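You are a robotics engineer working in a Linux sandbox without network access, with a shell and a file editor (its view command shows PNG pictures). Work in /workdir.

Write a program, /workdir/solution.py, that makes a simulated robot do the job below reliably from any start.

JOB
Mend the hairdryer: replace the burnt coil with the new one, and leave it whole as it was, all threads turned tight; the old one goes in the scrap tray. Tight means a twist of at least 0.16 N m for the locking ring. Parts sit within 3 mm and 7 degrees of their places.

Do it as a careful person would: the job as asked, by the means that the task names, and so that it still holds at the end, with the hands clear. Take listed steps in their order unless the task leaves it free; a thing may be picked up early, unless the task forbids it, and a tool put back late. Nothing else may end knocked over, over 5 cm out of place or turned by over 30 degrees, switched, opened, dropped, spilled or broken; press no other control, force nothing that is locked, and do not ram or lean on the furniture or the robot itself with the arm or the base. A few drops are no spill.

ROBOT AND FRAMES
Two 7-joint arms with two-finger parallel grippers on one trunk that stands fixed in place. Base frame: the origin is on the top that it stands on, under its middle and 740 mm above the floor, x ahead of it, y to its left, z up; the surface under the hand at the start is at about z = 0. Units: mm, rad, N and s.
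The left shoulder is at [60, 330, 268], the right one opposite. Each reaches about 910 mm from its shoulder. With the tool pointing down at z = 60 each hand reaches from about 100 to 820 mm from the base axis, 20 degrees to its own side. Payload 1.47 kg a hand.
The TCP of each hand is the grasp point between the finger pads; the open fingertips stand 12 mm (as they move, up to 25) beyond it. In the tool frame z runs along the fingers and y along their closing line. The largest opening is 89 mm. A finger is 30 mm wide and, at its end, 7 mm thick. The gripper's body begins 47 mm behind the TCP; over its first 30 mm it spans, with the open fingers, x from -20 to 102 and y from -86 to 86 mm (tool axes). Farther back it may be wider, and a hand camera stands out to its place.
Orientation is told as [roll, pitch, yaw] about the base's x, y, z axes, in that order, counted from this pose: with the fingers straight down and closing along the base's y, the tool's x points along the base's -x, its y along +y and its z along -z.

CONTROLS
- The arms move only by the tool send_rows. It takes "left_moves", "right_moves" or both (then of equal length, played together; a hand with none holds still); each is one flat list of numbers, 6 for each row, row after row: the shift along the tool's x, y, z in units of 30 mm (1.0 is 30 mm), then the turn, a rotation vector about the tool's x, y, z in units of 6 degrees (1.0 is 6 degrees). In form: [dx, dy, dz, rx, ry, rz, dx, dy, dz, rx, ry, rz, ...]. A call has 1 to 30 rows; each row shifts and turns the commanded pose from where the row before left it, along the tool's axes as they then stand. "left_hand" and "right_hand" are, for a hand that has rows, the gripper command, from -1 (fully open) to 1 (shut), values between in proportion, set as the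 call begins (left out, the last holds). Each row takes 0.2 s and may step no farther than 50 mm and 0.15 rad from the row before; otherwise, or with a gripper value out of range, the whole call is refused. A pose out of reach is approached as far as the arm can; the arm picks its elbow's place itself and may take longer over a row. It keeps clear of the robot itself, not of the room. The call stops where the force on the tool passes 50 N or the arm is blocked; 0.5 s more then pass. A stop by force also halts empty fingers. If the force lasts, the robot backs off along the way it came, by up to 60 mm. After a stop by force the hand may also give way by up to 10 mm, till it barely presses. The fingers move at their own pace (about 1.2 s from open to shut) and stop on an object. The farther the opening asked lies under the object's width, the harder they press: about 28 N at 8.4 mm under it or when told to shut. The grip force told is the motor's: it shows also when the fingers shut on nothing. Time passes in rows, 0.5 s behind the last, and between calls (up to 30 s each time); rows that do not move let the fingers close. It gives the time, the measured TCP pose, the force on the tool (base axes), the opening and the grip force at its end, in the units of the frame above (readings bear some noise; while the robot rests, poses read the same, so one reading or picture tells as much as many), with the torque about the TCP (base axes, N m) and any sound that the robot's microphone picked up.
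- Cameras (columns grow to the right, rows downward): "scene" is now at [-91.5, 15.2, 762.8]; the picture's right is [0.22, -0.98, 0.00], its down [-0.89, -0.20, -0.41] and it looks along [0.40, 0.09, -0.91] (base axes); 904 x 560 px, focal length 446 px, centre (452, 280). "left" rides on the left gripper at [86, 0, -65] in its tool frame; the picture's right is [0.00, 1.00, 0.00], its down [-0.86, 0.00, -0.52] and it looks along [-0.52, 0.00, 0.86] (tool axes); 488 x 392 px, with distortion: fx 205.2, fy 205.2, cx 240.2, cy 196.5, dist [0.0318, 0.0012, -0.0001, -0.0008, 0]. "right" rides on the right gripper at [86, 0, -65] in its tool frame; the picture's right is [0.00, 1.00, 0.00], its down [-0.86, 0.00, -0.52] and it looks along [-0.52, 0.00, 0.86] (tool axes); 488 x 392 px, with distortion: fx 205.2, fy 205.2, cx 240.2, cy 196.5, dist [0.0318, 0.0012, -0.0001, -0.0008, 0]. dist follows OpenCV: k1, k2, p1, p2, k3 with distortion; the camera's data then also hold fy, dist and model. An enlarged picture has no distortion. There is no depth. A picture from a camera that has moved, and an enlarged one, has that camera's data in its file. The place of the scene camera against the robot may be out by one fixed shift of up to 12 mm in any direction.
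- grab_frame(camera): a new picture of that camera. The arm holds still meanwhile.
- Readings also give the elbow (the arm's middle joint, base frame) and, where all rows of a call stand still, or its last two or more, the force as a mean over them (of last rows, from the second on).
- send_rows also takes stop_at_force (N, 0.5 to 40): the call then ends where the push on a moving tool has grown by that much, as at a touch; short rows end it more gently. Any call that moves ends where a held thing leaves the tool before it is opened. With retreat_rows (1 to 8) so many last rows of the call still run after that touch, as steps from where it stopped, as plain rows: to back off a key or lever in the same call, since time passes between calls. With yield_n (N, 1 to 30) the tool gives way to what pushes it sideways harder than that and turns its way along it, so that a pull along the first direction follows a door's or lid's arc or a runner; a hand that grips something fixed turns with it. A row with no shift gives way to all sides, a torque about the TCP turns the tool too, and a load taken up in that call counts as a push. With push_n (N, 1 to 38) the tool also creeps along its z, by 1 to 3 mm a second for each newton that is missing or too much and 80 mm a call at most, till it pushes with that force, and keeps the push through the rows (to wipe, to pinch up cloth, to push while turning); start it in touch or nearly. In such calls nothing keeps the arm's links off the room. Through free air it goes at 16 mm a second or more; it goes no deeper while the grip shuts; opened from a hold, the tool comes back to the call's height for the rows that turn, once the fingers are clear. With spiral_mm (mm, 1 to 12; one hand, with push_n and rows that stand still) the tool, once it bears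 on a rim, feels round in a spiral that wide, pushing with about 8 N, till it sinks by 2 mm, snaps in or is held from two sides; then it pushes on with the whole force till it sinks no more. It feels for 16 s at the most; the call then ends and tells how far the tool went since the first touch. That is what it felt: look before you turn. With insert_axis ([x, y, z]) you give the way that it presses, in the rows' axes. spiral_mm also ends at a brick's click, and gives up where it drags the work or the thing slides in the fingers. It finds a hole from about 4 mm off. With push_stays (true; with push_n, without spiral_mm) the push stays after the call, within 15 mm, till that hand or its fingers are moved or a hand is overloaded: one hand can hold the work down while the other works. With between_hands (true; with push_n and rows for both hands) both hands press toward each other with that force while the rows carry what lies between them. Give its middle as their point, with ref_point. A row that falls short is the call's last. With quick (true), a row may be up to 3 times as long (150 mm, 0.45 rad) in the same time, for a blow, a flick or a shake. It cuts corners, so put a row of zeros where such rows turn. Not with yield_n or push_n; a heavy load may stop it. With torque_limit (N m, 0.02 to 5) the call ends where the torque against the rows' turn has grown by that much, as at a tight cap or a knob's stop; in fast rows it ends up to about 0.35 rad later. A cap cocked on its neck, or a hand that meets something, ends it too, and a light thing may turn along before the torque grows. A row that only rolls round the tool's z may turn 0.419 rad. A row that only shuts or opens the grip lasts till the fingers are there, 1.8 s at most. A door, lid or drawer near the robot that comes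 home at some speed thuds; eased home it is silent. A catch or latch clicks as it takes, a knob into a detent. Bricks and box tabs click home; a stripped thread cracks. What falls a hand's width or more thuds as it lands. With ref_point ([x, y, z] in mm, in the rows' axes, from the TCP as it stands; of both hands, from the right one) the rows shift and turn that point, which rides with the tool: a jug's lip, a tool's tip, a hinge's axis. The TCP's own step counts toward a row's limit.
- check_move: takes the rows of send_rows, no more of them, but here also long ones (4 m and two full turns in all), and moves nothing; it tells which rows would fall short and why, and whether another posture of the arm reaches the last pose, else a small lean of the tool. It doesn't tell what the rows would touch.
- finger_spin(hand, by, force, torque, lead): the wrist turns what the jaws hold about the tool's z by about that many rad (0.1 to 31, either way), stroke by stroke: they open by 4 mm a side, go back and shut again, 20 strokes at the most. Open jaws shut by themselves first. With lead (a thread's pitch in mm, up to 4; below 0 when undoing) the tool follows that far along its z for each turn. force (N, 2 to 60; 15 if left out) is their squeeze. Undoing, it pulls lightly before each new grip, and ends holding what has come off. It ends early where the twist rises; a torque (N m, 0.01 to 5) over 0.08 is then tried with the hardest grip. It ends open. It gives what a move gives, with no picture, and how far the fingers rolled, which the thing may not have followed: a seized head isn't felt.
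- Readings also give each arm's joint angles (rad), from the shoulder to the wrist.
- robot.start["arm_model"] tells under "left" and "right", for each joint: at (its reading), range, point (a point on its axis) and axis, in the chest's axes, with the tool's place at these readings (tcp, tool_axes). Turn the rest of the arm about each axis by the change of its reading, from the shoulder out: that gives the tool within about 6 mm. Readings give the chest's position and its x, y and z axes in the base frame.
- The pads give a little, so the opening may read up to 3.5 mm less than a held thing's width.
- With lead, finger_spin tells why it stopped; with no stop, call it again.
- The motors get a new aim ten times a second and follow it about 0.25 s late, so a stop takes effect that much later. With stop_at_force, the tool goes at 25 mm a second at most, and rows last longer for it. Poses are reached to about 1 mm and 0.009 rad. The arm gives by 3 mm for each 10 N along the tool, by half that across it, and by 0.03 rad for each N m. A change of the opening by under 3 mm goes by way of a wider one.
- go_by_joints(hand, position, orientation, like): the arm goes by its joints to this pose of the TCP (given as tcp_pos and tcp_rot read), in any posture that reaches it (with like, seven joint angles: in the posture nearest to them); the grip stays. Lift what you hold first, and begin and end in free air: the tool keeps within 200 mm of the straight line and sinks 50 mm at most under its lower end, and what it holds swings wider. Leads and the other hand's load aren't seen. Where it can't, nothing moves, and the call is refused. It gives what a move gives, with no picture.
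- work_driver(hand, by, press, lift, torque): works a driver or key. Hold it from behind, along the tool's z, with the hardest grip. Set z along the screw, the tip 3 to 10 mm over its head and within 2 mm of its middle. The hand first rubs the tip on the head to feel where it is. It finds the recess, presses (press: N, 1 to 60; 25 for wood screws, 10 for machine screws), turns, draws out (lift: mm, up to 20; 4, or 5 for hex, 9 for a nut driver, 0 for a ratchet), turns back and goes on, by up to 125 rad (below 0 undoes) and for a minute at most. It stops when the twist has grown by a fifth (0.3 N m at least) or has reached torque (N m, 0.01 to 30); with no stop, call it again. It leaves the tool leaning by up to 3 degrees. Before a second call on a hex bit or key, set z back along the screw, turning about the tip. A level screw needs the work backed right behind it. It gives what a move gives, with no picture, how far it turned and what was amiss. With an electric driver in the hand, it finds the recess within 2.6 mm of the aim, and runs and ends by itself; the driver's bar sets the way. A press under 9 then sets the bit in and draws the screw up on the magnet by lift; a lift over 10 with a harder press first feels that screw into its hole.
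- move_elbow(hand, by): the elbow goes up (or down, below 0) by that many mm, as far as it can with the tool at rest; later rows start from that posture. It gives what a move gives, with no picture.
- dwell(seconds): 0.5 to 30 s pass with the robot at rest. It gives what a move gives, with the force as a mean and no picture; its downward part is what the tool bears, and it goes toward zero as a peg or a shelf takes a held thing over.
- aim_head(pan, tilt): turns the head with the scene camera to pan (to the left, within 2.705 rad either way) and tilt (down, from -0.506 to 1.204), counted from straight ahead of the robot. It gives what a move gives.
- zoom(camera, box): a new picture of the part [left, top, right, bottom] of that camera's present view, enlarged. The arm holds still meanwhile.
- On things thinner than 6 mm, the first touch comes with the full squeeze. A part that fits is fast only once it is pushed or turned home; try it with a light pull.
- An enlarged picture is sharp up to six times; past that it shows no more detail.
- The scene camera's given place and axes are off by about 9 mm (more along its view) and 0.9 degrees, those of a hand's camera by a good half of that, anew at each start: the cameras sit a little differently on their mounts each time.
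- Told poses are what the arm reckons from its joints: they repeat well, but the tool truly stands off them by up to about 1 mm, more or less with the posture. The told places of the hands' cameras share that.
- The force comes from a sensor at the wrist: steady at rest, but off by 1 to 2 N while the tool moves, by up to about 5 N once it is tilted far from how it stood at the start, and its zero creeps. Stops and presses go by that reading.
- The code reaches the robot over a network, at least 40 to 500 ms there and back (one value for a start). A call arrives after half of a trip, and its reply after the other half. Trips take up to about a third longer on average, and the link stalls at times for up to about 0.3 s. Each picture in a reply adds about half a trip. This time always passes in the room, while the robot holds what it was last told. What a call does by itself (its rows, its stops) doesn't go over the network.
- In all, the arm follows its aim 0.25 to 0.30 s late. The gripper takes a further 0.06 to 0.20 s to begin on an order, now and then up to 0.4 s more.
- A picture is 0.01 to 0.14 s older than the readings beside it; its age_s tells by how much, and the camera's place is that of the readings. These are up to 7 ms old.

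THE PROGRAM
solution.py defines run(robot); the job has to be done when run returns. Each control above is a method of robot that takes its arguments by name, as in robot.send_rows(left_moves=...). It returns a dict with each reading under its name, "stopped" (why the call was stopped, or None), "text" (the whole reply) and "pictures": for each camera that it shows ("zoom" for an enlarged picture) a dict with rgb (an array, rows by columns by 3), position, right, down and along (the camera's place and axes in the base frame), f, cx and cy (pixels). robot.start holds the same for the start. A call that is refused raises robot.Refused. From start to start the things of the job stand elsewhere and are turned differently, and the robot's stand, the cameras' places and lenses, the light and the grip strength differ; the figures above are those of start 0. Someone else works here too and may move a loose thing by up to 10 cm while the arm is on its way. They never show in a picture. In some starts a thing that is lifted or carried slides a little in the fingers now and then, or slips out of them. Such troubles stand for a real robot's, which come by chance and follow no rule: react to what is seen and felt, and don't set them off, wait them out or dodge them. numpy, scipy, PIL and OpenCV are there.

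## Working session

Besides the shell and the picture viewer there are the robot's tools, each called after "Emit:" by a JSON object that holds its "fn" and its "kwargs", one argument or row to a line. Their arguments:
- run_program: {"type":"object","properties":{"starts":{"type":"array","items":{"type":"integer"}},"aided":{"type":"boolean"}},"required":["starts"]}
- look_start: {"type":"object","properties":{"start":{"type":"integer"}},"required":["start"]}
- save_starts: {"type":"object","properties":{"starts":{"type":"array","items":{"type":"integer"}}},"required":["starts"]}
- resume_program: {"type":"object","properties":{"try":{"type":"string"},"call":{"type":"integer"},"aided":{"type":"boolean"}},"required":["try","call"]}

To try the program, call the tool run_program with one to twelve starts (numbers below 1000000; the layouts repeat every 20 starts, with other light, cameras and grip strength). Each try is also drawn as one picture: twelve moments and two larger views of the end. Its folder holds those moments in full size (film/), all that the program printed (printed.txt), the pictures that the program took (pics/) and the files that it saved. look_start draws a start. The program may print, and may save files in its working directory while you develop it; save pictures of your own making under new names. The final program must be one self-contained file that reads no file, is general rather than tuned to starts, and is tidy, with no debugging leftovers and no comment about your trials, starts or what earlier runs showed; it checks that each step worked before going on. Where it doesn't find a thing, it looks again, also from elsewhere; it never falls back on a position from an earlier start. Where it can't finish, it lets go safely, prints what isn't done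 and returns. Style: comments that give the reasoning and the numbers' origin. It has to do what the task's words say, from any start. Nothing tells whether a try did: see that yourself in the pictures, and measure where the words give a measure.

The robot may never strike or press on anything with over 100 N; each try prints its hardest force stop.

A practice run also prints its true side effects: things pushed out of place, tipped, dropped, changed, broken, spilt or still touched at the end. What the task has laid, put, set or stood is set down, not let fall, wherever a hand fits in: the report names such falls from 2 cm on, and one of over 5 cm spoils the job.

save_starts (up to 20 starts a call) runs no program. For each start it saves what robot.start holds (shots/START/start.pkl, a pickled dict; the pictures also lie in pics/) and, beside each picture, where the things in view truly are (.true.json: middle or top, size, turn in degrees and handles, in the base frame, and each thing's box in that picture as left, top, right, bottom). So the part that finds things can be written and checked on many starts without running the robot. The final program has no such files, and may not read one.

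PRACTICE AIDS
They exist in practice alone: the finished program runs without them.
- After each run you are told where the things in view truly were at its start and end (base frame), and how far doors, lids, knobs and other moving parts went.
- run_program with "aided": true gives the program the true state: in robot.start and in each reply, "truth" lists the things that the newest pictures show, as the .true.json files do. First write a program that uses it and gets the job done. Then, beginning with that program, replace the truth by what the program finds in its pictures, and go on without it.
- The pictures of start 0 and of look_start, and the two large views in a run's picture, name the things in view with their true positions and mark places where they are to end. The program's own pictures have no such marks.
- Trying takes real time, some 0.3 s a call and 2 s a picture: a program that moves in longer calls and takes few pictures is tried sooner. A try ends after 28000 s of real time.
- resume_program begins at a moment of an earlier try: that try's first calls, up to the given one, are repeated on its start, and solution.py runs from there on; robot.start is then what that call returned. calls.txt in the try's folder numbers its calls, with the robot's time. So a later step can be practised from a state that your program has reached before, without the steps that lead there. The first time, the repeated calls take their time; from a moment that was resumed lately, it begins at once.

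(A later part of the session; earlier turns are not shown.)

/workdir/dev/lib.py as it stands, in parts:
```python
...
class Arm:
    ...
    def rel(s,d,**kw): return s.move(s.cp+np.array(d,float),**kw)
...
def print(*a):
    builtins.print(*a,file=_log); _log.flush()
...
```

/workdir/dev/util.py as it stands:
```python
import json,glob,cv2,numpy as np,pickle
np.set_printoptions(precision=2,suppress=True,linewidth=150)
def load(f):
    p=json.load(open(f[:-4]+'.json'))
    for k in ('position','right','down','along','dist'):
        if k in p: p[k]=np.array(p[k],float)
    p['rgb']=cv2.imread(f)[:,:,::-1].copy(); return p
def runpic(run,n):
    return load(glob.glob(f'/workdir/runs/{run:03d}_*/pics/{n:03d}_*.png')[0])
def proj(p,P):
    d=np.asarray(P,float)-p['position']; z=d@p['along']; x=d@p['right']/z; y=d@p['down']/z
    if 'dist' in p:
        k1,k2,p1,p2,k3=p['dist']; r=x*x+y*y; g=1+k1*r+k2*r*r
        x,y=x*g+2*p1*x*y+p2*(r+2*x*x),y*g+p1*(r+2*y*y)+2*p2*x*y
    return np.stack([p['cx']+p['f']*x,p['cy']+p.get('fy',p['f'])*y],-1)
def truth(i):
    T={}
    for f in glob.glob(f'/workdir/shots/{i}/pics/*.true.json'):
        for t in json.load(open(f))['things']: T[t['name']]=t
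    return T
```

View /workdir/pics/m.png

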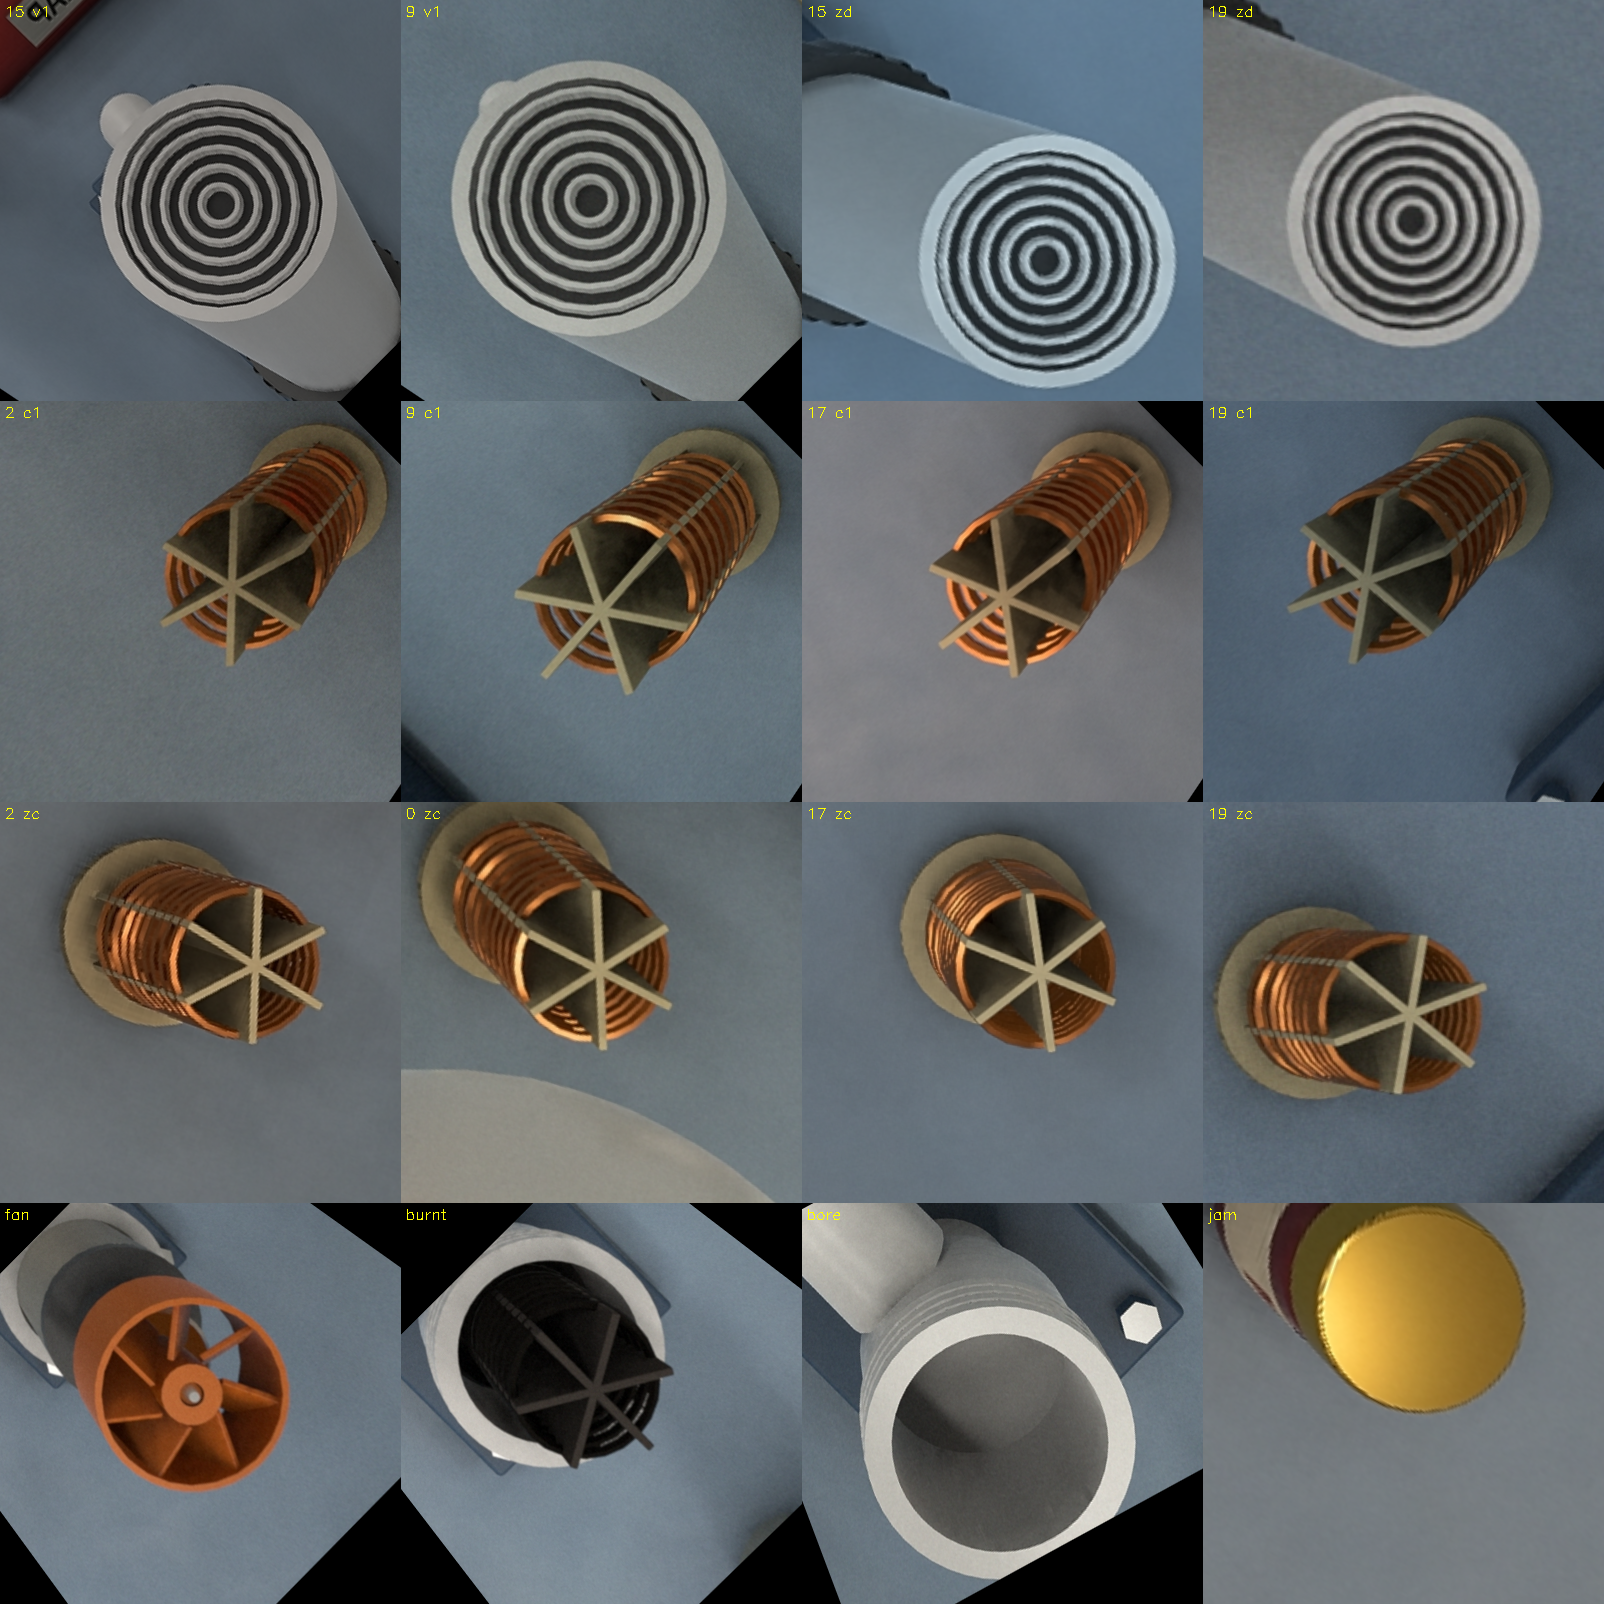

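```bash
cd /workdir; cat > dev/v.py <<'E'
from collections import namedtuple
import cv2, numpy as np
from scipy.optimize import least_squares
from scipy.spatial.transform import Rotation

def turn(rotvec): return Rotation.from_rotvec(rotvec).as_matrix()
def heading(deg): return np.array([np.cos(np.radians(deg)), np.sin(np.radians(deg))])

Pattern = namedtuple("Pattern", "shade radius step channel angles")
Hit = namedtuple("Hit", "score point angle")

def grille_shade(x, y):
    r = np.hypot(x, y)
    light = (r > 22) | (np.abs((r - 1.7) % 4 - 2) < 0.9) & (r > 2)
    return np.where(r < 24.7, light, np.nan)

def star_shade(x, y):
    off = np.min([np.abs(x * s - y * c) for c, s in map(heading, (0, 60, 120))], axis=0)
    return np.where((np.hypot(x, y) < 15) & (off < 2.6), off < 0.9, np.nan)

def fan_shade(x, y):
    r = np.hypot(x, y)
    light = (r > 17.7) & (r < 19) | (r > 2.2) & (r < 6)
    return np.where((r < 7.5) | (r > 16) & (r < 20), light, np.nan)

def green(rgb): return np.log(rgb[..., 1] + 20)
def red(rgb): return np.log(rgb[..., 0] + 20)
def orange(rgb): return (rgb[..., 0] - rgb[..., 2]) / 100

GRILLE = Pattern(grille_shade, 25, 0.4, green, [0])
STAR = Pattern(star_shade, 15, 0.4, green, range(0, 60, 4))
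FAN = Pattern(fan_shade, 20, 0.4, orange, [0])

class View:
    def __init__(self, picture, mount=np.zeros(6)):
        told = np.column_stack([picture[k] for k in ("right", "down", "along")])
        self.origin = picture["position"] + told @ mount[:3]
        self.axes = told @ turn(mount[3:])
        self.rgb = picture["rgb"].astype(np.float32)
        self.focal = np.array([picture["f"], picture.get("fy", picture["f"])])
        self.centre = np.array([picture["cx"], picture["cy"]]) - 0.5
        self.dist = picture.get("dist", np.zeros(5))

    def pixel(self, points):
        local = (np.asarray(points) - self.origin) @ self.axes
        depth = np.maximum(local[..., 2], 1e-3)
        x, y = local[..., 0] / depth, local[..., 1] / depth
        k1, k2, p1, p2, _ = self.dist
        rr = np.minimum(x * x + y * y, 9)
        gain = 1 + k1 * rr + k2 * rr * rr
        bent = np.stack([x * gain + 2 * p1 * x * y + p2 * (rr + 2 * x * x),
                         y * gain + p1 * (rr + 2 * y * y) + 2 * p2 * x * y], axis=-1)
        return self.centre + self.focal * bent

    def slide(self, point, z):
        ray = np.asarray(point) - self.origin
        return self.origin + ray * (z - self.origin[2]) / ray[2]

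    def plan(self, centre, reach, step):
        ticks = np.arange(-round(reach / step), round(reach / step) + 1) * step
        x, y = np.meshgrid(centre[0] + ticks, centre[1] + ticks)
        points = np.dstack([x, y, np.full_like(x, centre[2])])
        uv = self.pixel(points).astype(np.float32)
        size = self.rgb.shape[1::-1]
        seen = ((uv >= 0) & (uv <= np.subtract(size, 1))).all(axis=-1)
        rgb = cv2.remap(self.rgb, uv[..., 0], uv[..., 1], cv2.INTER_LINEAR, borderMode=cv2.BORDER_REPLICATE)
        return rgb, points, seen

def stencil(pattern, angle):
    n = int(np.ceil(pattern.radius / pattern.step)); k = 3
    ticks = (np.arange((2 * n + 1) * k) - ((2 * n + 1) * k - 1) / 2) * pattern.step / k
    x, y = np.meshgrid(ticks, ticks)
    c, s = heading(angle)
    shade = pattern.shade(c * x + s * y, c * y - s * x).reshape(2 * n + 1, k, 2 * n + 1, k).mean(axis=(1, 3))
    mask = np.isfinite(shade)
    shade = np.where(mask, shade - shade[mask].mean(), 0)
    return (shade / np.linalg.norm(shade)).astype(np.float32), mask.astype(np.float32)
import functools
stencil = functools.lru_cache(None)(stencil)

def match(view, pattern, near, reach):
    rgb, points, seen = view.plan(near, reach + pattern.radius + pattern.step, pattern.step)
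    image = pattern.channel(rgb).astype(np.float32); image -= image.mean()
    best = Hit(-1, np.asarray(near), 0)
    for angle in pattern.angles:
        shade, mask = stencil(pattern, angle)
        def over(im, k): return cv2.matchTemplate(im, k, cv2.TM_CCORR)
        n = mask.sum()
        spread = over(image * image, mask) - over(image, mask) ** 2 / n + n * 0.03 ** 2
        score = over(image, shade) / np.sqrt(np.maximum(spread, 1e-6))
        row, col = np.unravel_index(score.argmax(), score.shape)
        if score[row, col] > best.score:
            shift = [0., 0., 0.]
            if 0 < row < score.shape[0] - 1 and 0 < col < score.shape[1] - 1:
                for i, (a, b, c) in enumerate([score[row, col - 1:col + 2], score[row - 1:row + 2, col]]):
                    shift[i] = 0.5 * (a - c) / min(a - 2 * b + c, -1e-6) * pattern.step
            h = len(mask) // 2
            best = Hit(score[row, col], points[row + h, col + h] + shift, angle)
    return best

def match_height(view, pattern, near, reach, span):
    """search z too"""
    step = max(1., (view.origin[2] - near[2]) * 0.02)
    zs = near[2] + np.arange(-np.ceil(span / step), np.ceil(span / step) + 1) * step
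    hit = max((match(view, pattern, view.slide(near, z), reach) for z in zs), key=lambda h: h.score)
    pattern = pattern._replace(angles=(hit.angle,))
    zs = hit.point[2] + np.linspace(-step, step, 9)
    return max((match(view, pattern, view.slide(hit.point, z), 2) for z in zs), key=lambda h: h.score)
GRILLE=GRILLE._replace(angles=(0,)); FAN=FAN._replace(angles=(0,))
E
cat > dev/t1.py <<'E'
import sys,time; sys.path.insert(0,'dev')
from util import *; from d1 import M,D
from v import *
for s in D:
    d=D[s]; c=np.array(d['truth']['rear shell']['centre']); top=np.r_[c[:2],153]
    t=time.time()
    h=match(View(d['zd']),GRILLE,top,60); print(s,'scene',round(h.score,2),h.point-top)
    obs=[]
    for k in range(6):
        v=View(d[f'v{k}']); h=match_height(v,GRILLE,top,20,22); obs.append((d[f'v{k}'],v,h))
        print('   ',k,round(h.score,2),h.point-top,end='')
    print()
    for use in ([0,1,2,3,4,5],[0,1,3,4],[0,1,3],[1,3,4,5]):
      def res(x):
        r=[x[:3]/5,x[3:6]/0.01]
        for k in use:
            p,v,h=obs[k]
            seen=(h.point-v.origin)@v.axes
            w=View(p,x[:6]); pred=(np.r_[x[6:],153]-w.origin)@w.axes
            r.append((seen[:2]*pred[2]/seen[2]-pred[:2])/0.3); r.append([(seen[2]/pred[2]-1)/0.01])
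        return np.concatenate(r)
      f=least_squares(res,np.r_[np.zeros(6),top[:2]]); x=f.x
      out=''
      if 'c1' in d:
        cc=np.r_[d['truth']['coil']['centre'][:2],54]; h=match(View(d['c1'],x[:6]),STAR,cc,12); h2=match_height(View(d['c1'],x[:6]),STAR,cc,12,8); out=f"coil {h.score:.2f} {h.point-cc} {h.angle} {d['truth']['coil']['yaw']%60} {h2.point-cc}"
      print('     cal',x[:3],np.degrees(x[3:6]),'xy err',x[6:]-top[:2],'cost',round(f.cost,1),out)
    cc=np.r_[d['truth']['coil']['centre'][:2],54]; h=match(View(d['zc']),STAR,cc,40); hj=match(View(d['zj']),STAR,np.r_[d['truth']['jam pot']['centre'][:2],54],40)
    print('     scene coil',round(h.score,2),h.point-cc,'jam',round(hj.score,2),time.time()-t)
c=np.r_[truth(1)['rear shell']['centre'][:2],145]
print(match_height(View(runpic(11,131)),FAN,c,20,15))
print(match_height(View(runpic(13,159)),STAR,c-[0,0,46],20,15))
E
python3 dev/t1.py
```

```text
0 scene 0.82 [-0.09 -7.27  0.  ]
    0 0.87 [-9.01 -3.55  0.  ]    1 0.85 [-8.86 -3.67 -0.56]    2 0.83 [-2.88  9.31 -0.56]    3 0.85 [10.11  3.14  0.  ]    4 0.78 [10.07  3.14 -0.34]    5 0.78 [-9.17 -3.84 -1.  ]
     cal [ 4.06 -7.16 -5.29] [ 0.18  0.1  -0.04] xy err [ 0.72 -0.16] cost 2.7 
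     cal [ 3.97 -6.98 -5.01] [ 0.24  0.14 -0.01] xy err [ 0.78 -0.16] cost 2.0 
     cal [ 3.92 -6.96 -4.82] [ 0.25  0.15 -0.  ] xy err [ 0.78 -0.15] cost 2.0 
     cal [ 4.18 -7.05 -5.35] [ 0.24  0.05 -0.07] xy err [ 0.77 -0.12] cost 2.4 
     scene coil 0.82 [-0.55 -6.67  0.  ] jam 0.18 2.2106690406799316
2 scene 0.71 [ 2.13 -9.99  0.  ]
    0 0.9 [3.42 5.68 1.06]    1 0.87 [2.92 6.66 0.56]    2 0.85 [ 6.5  -3.61  0.56]    3 0.88 [-3.41 -6.52  0.56]    4 0.81 [-3.19 -7.16  0.  ]    5 0.8 [2.75 7.14 0.34]
     cal [3.43 6.35 3.72] [ 0.26 -0.43 -0.35] xy err [-0.3  -0.09] cost 3.2 coil 0.76 [-0.34  0.01  0.  ] 32 32.0 [ -5.7    5.85 -11.11]
     cal [3.38 6.17 3.51] [ 0.22 -0.41 -0.34] xy err [-0.26 -0.07] cost 2.6 coil 0.75 [-0.29 -0.03  0.  ] 32 32.0 [ -5.67   5.81 -11.12]
     cal [3.24 5.96 3.83] [ 0.18 -0.38 -0.31] xy err [-0.24 -0.01] cost 1.8 coil 0.74 [-0.1  -0.11  0.  ] 32 32.0 [ -5.48   5.71 -11.08]
     cal [3.32 6.36 3.55] [ 0.29 -0.35 -0.3 ] xy err [-0.29 -0.03] cost 2.6 coil 0.76 [-0.34 -0.08  0.  ] 32 32.0 [ -5.71   5.74 -11.12]
     scene coil 0.85 [10.81 -7.54  0.  ] jam 0.16 3.652146339416504
9 scene 0.58 [-21.12  -0.68   0.  ]
    0 0.9 [ 4.4   5.54 11.68]    1 0.87 [ 3.83  5.59 10.66]    2 0.84 [ 6.57 -3.89 11.26]    3 0.87 [-3.29 -6.05 11.3 ]    4 0.78 [-3.13 -5.95 10.85]    5 0.78 [ 3.95  5.86 10.83]
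     cal [ 1.81  0.25 12.68] [ 0.1  -0.13 -0.12] xy err [ 0.47 -0.08] cost 3.8 coil 0.76 [ 0.04 -0.75  0.  ] 12 11.0 [ -5.55   5.   -10.1 ]
     cal [ 1.81  0.09 12.59] [ 0.04 -0.13 -0.12] xy err [ 0.42 -0.1 ] cost 3.6 coil 0.76 [ 0.07 -0.76  0.  ] 12 11.0 [ -5.52   5.   -10.1 ]
     cal [ 1.88  0.03 12.56] [ 0.03 -0.15 -0.14] xy err [ 0.44 -0.1 ] cost 3.5 coil 0.76 [ 0.07 -0.79  0.  ] 12 11.0 [ -5.53   4.96 -10.1 ]
     cal [ 1.64  0.23 12.55] [ 0.11 -0.02 -0.05] xy err [ 0.42 -0.08] cost 3.4 coil 0.76 [ 0.03 -0.8   0.  ] 12 11.0 [ -5.57   4.92 -10.11]
     scene coil 0.82 [-17.13   6.13   0.  ] jam 0.14 3.893975257873535
12 scene 0.79 [-12.48  -8.46   0.  ]
    0 0.89 [-0.79  6.59  1.06]    1 0.87 [-0.45  6.97  1.12]    2 0.85 [7.6  0.21 1.12]    3 0.87 [ 0.76 -8.12  1.69]    4 0.8 [ 0.68 -8.11  1.34]    5 0.8 [-0.66  6.91  0.67]
     cal [5.63 3.98 3.23] [ 0.22  0.04 -0.1 ] xy err [ 0.26 -0.45] cost 1.9 coil 0.62 [0.66 0.14 0.  ] 8 9.0 [ -4.65   6.27 -11.06]
     cal [5.54 3.97 3.46] [ 0.22  0.08 -0.08] xy err [ 0.28 -0.49] cost 1.4 coil 0.63 [0.69 0.12 0.  ] 8 9.0 [ -4.62   6.23 -11.04]
     cal [5.58 3.89 3.38] [ 0.2   0.07 -0.09] xy err [ 0.29 -0.49] cost 1.4 coil 0.63 [0.69 0.09 0.  ] 8 9.0 [ -4.62   6.2  -11.04]
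     cal [5.58 3.77 3.25] [ 0.12  0.09 -0.08] xy err [ 0.3  -0.41] cost 1.7 coil 0.62 [0.58 0.16 0.  ] 8 9.0 [ -4.74   6.27 -11.05]
     scene coil 0.87 [-8.84 -5.69  0.  ] jam 0.13 4.076927661895752
13 scene 0.66 [12.32 12.71  0.  ]
    0 0.88 [-1.29  2.08 -5.31]    1 0.86 [-1.75  1.67 -5.62]    2 0.85 [ 0.98  2.66 -6.18]    3 0.87 [ 1.81 -0.73 -5.64]    4 0.81 [ 2.37 -0.57 -6.08]    5 0.8 [-2.35  1.52 -6.07]
     cal [ 2.39  1.84 -5.29] [-0.28 -0.08 -0.11] xy err [0.02 0.5 ] cost 1.3 
     cal [ 2.23  1.96 -5.12] [-0.25 -0.03 -0.07] xy err [0.07 0.45] cost 1.1 
     cal [ 2.04  2.04 -4.71] [-0.22  0.02 -0.04] xy err [0.04 0.48] cost 0.7 
     cal [ 2.56  2.16 -5.31] [-0.14 -0.17 -0.16] xy err [0.02 0.47] cost 1.1 
     scene coil 0.78 [11.55 13.98  0.  ] jam 0.19 2.002761125564575
15 scene 0.73 [ 8.35 11.95  0.  ]
    0 0.89 [ 1.52 -2.79 -5.29]    1 0.87 [ 1.04 -2.29 -5.62]    2 0.85 [-1.73 -0.78 -5.08]    3 0.87 [-0.33  2.66 -5.07]    4 0.8 [ 0.34  2.59 -5.46]    5 0.8 [ 0.79 -2.45 -5.73]
     cal [-1.52  1.74 -5.31] [ 0.03 -0.3  -0.14] xy err [0.56 0.2 ] cost 1.7 
     cal [-1.32  1.81 -5.26] [ 0.07 -0.36 -0.19] xy err [0.53 0.3 ] cost 1.2 
     cal [-1.49  1.93 -5.16] [ 0.1  -0.32 -0.16] xy err [0.49 0.31] cost 1.0 
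     cal [-1.59  1.34 -5.35] [-0.12 -0.25 -0.12] xy err [0.58 0.27] cost 1.3 
     scene coil 0.82 [6.19 9.61 0.  ] jam 0.2 1.926905632019043
17 scene 0.82 [ 7.75 -8.22  0.  ]
    0 0.89 [1.69 0.76 2.12]    1 0.87 [1.12 1.58 1.69]    2 0.86 [ 1.22 -1.27  1.12]    3 0.87 [-1.33 -1.22  1.13]    4 0.8 [-1.37 -1.41  1.01]    5 0.79 [1.05 1.33 1.35]
     cal [0.58 1.16 1.94] [ 0.11 -0.26 -0.19] xy err [-0.18 -0.07] cost 1.6 coil 0.65 [-0.43 -0.09  0.  ] 24 23.0 [ -6.37   5.91 -11.05]
     cal [0.79 1.11 1.84] [ 0.1  -0.35 -0.24] xy err [-0.28 -0.  ] cost 1.0 coil 0.65 [-0.44 -0.11  0.  ] 24 23.0 [ -6.37   5.92 -11.06]
     cal [0.97 1.09 2.11] [ 0.1  -0.39 -0.26] xy err [-0.23 -0.01] cost 0.7 coil 0.65 [-0.41 -0.24  0.  ] 24 23.0 [ -6.35   5.79 -11.03]
     cal [0.1  1.08 1.89] [0.09 0.01 0.  ] xy err [-0.26 -0.06] cost 0.5 coil 0.63 [-0.47 -0.23  0.  ] 24 23.0 [ -6.49   5.76 -11.05]
     scene coil 0.76 [ 7.44 -6.13  0.  ] jam 0.21 3.536672830581665
19 scene 0.78 [1.46 3.9  0.  ]
    0 0.9 [ 6.33 -1.05  6.37]    1 0.87 [ 6.75 -2.44  5.6 ]    2 0.86 [-3.04 -7.27  6.19]    3 0.87 [-8.02  3.32  5.64]    4 0.8 [-8.2   3.71  5.4 ]    5 0.79 [ 6.88 -2.86  5.39]
     cal [-8.05 -0.52  6.5 ] [-0.15  0.42  0.44] xy err [-0.67  0.47] cost 3.4 coil 0.71 [-1.42  0.42  0.  ] 40 39.0 [ -7.97   5.76 -10.51]
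     cal [-8.  -0.6  6.4] [-0.17  0.4   0.43] xy err [-0.69  0.5 ] cost 3.1 coil 0.71 [-1.42  0.4   0.  ] 40 39.0 [ -7.97   5.74 -10.51]
     cal [-8.02 -0.63  6.61] [-0.17  0.41  0.44] xy err [-0.68  0.52] cost 3.0 coil 0.72 [-1.34  0.36  0.  ] 40 39.0 [ -7.89   5.7  -10.49]
     cal [-7.65 -0.19  6.22] [0.03 0.16 0.28] xy err [-0.67  0.44] cost 2.3 coil 0.74 [-1.23  0.44  0.  ] 40 39.0 [ -7.73   5.81 -10.55]
     scene coil 0.87 [1.16 2.31 0.  ] jam 0.18 3.7720649242401123
Hit(score=np.float32(0.7546804), point=array([347.35, 170.38, 146.79]), angle=0)
Hit(score=np.float32(0.74989486), point=array([357.08, 178.49,  79.69]), angle=44)
```

```bash
cd /workdir; cat > dev/t2.py <<'E'
import sys,time; sys.path.insert(0,'dev')
from util import *; from d1 import M,D
from v import *
ims=[]
for s in D:
    v=View(D[s]['scene']); rgb,P,seen=v.plan([300,180,0],480,3)
    mid=seen&(np.hypot(P[...,0]-300,P[...,1]-180)<250)
    L=np.log(rgb+10); rel=L-np.median(L[mid],axis=0)
    light=rel[...,1]; warm=rel[...,0]-rel[...,2]; redn=rel[...,0]-rel[...,1]
    f=lambda a,k: cv2.applyColorMap(np.clip(128+a*k,0,255).astype(np.uint8),cv2.COLORMAP_JET)[:,:,::-1]
    ims+=[(rgb.astype(np.uint8),str(s)),(f(light,128),'light +-1'),(f(warm,200),'warm +-.64')]
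M(ims,6,321)
E
python3 dev/t2.py
```

```text
(no output)
```

View /workdir/pics/m.png

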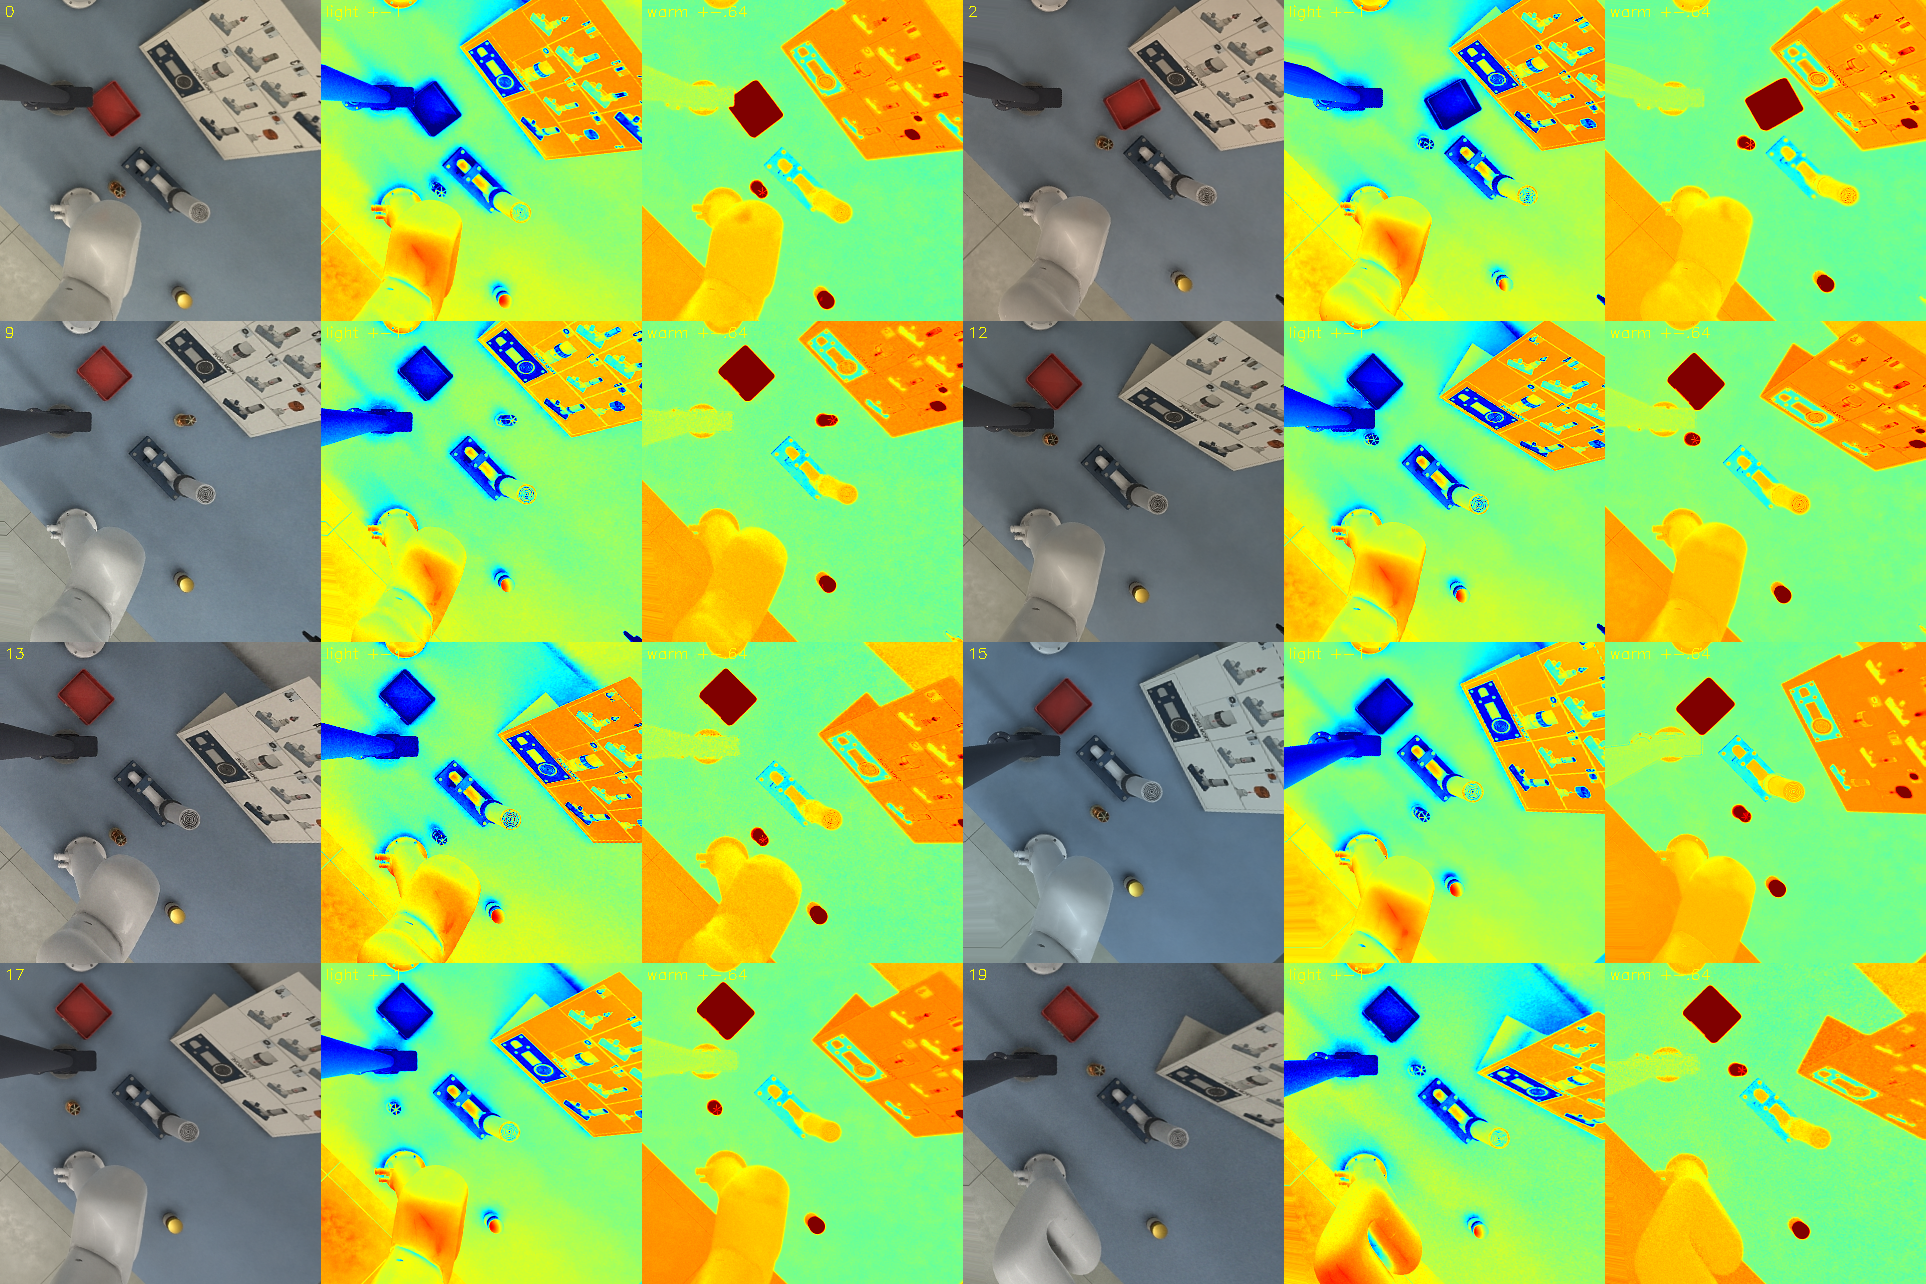

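```bash
cd /workdir; cat > dev/t3.py <<'E'
import sys; sys.path.insert(0,'dev')
from util import *
for i in range(20):
    s=pickle.load(open(f'shots/{i}/start.pkl','rb')); T=truth(i)
    c=np.array(T['rear shell']['centre'][:2]) if 'rear shell' in T else np.zeros(2)
    def pol(n):
        if n not in T: return '   -   '
        p=np.array(T[n]['centre'][:2]); d=p-c; return f"{p.astype(int)} r{np.hypot(*d):.0f} a{np.degrees(np.arctan2(d[1],d[0])):.0f}"
    print(i,'L',np.array(s['left_tcp_pos']).astype(int),'R',np.array(s['right_tcp_pos']).astype(int),'c',c.astype(int),'coil',pol('coil'),'tray',pol('scrap tray'),'leaf',pol('leaflet'),T['leaflet']['yaw'] if 'leaflet' in T else '')
print([k for k in s]); print(s['arm_model']['left'])
E
python3 dev/t3.py; grep -h -B1 -A3 "check_move" runs/015_start17/calls.txt | head -8 | cut -c1-300; tail -5 runs/015_start17/log.txt | cut -c1-400; grep -h "Stopped\|stop " runs/017_start1/log.txt | cut -c1-330 | head -30
```

```text
0 L [436 470 306] R [387  55 333] c [315 279] coil [162 265] r154 a-175 tray [150  32] r297 a-124 leaf [438 -40] r342 a-69 -127.0
1 L [389 490 379] R [389 -35 295] c [350 173] coil [ 91 150] r260 a-175 tray [235 -58] r258 a-116 leaf [562 -34] r296 a-44 -135.0
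2 L [343 405 351] R [495  14 304] c [421 244] coil [221 133] r229 a-151 tray [305  16] r256 a-117 leaf [511 -63] r320 a-74 -132.0
3 L [456 341 283] R [388 -48 337] c [385 209] coil [278  34] r205 a-121 tray [ 166 -110] r387 a-124 leaf [588 -21] r307 a-49 -148.0
4 L [427 469 328] R [389  35 347] c [350 173] coil [247 193] r105 a169 tray [153 -96] r333 a-126 leaf [529  16] r238 a-41 -150.0
5 L [431 474 292] R [461  28 312] c [350 173] coil [169 255] r199 a156 tray    -    leaf [581  79] r249 a-22 -142.0
6 L [457 408 283] R [462 -19 356] c [421 244] coil [187 110] r270 a-150 tray [202 -74] r386 a-125 leaf [552 -12] r288 a-63 -137.0
7 L [354 399 340] R [462 -23 377] c [385 209] coil [263 186] r124 a-169 tray    -    leaf [476 -91] r313 a-73 -132.0
8 L [389 509 284] R [536   0 287] c [421 244] coil [200 126] r251 a-152 tray [202 -74] r386 a-125 leaf [510 -51] r308 a-73 -144.0
9 L [363 286 374] R [381 -89 293] c [350 173] coil [375 -10] r185 a-82 tray [ 131 -145] r386 a-125 leaf [ 510 -178] r386 a-65 -135.0
10 L [359 542 389] R [316  52 377] c [279 173] coil [183 216] r105 a156 tray    -    leaf [507  84] r245 a-21 -124.0
11 L [305 395 385] R [390  34 290] c [350 244] coil [356 107] r137 a-87 tray [218   7] r271 a-119 leaf [599  62] r308 a-36 -130.0
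12 L [384 370 284] R [491   0 321] c [315 209] coil [85 58] r275 a-147 tray    -    leaf [523 -37] r322 a-50 -148.0
13 L [354 533 389] R [462  12 340] c [279 173] coil [152 260] r154 a146 tray    -    leaf [541  58] r286 a-24 -131.0
14 L [380 450 331] R [461  25 347] c [279 173] coil [97 65] r212 a-149 tray    -    leaf [466  20] r242 a-39 -141.0
15 L [343 310 335] R [462   4 301] c [279 102] coil [212 197] r116 a125 tray    -    leaf [512 -43] r274 a-32 -118.0
16 L [362 392 318] R [462  12 352] c [421 244] coil [230 141] r217 a-152 tray [202 -74] r386 a-125 leaf [528  -5] r271 a-67 -136.0
17 L [379 409 362] R [384  73 324] c [279 173] coil [ 26 135] r256 a-171 tray    -    leaf [538  17] r302 a-31 -136.0
18 L [313 234 379] R [384 -76 289] c [350 173] coil [364  24] r150 a-85 tray [ 131 -145] r386 a-125 leaf [640   7] r334 a-30 -141.0
19 L [450 288 296] R [388 -44 300] c [350 173] coil [206  16] r213 a-133 tray [ 131 -145] r386 a-125 leaf [619  38] r301 a-27 -152.0
['stopped', 'text', 'clock', 'left_tcp_pos', 'left_tcp_rot', 'left_wrist_force', 'left_ft_torque', 'left_finger_gap', 'left_grasp_force', 'left_joint angles', 'left_elbow', 'right_tcp_pos', 'right_tcp_rot', 'right_wrist_force', 'right_ft_torque', 'right_finger_gap', 'right_grasp_force', 'right_joint angles', 'right_elbow', 'chest position', 'chest axes', 'head pan, tilt', 'pictures', 'arm_model']
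{'at': [1.60867, -0.88837, -1.03358, 2.08427, -0.73112, 1.60692, -2.37766], 'range': [[-3.05433, 3.05433], [-2.02458, 2.05949], [-3.05433, 3.05433], [-0.05236, 3.15905], [-3.05433, 3.05433], [-1.65806, 3.10669], [-3.05433, 3.05433]], 'point': [[60.0, 330.0, 0.0], [60.0, 330.0, 0.0], [68.6, 557.2, 184.8], [113.1, 538.6, 205.7], [394.8, 341.0, 275.7], [394.8, 341.0, 275.7], [449.8, 288.5, 178.7]], 'axis': [[0.0, 0.0, -1.0], [0.9993, -0.0379, 0.0], [-0.0294, -0.7755, -0.6307], [0.5319, 0.522, -0.6667], [-0.7227, 0.6903, -0.0361], [0.6907, 0.7231, 0.0008], [-0.0006, -0.0005, 1.0]], 'slides': [False, False, False, False, False, False, False], 'tcp': [449.9, 288.6, 28.9], 'tool_axes': [[-1.0, -0.0015, -0.0006], [-0.0015, 1.0, 0.0005], [0.0006, 0.0005, -1.0]]}
5 9.3 s grab_frame
6 9.3 s check_move
7 9.4 s check_move
8 9.5 s check_move
9 9.5 s check_move
10 9.6 s check_move
11 9.6 s check_move
12 9.7 s check_move
(0, 0)      th0:bbb bbbbbbbb
(60, -145)  th0:OOO OaOOaaOa
(85, -120)  th0:OOO OOOOOOOO up30:Oba OOOOOOOb lo30:OaaaOOOOO bb
(131, -145) th0:OOO OOOOOOOO
(375, -10)  th0:OOOO OOOOOOO
[227] sw t=400.0 l [356.9 175.1  80.1] e [ 0.25 -0.31  0.29] rot [  -0.2  -51.9 -159.8] F [0.3, -0.1, 4.0] T [-0.05, 0.05, 0.06] gap 60.5 gf 13.8 stop None
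[232] sw t=411.0 l [353.  178.2  80.7] e [-0.58 -0.99  0.53] rot [  -0.2  -51.9 -120.1] F [-0.7, -4.0, 1.8] T [-0.05, -0.01, 0.03] gap 60.5 gf 13.5 stop None
[236]  t=417.4 l [347.7 179.   80.7] e [ 0.14 -0.66  0.17] rot [ -0.8 -52.1 -69.4] F [-0.6, -0.3, 1.4] T [0.01, 0.09, 0.05] gap 61.1 gf 27.8 stop None
[270]  t=444.4 l [357.  175.6  80.3] e [ 0.05 -0.25 -0.22] rot [  -0.5  -52.  -157.4] F [0.5, 0.3, -0.1] T [-0.03, 0.01, 0.05] gap 71.5 gf 0.0 stop None
```

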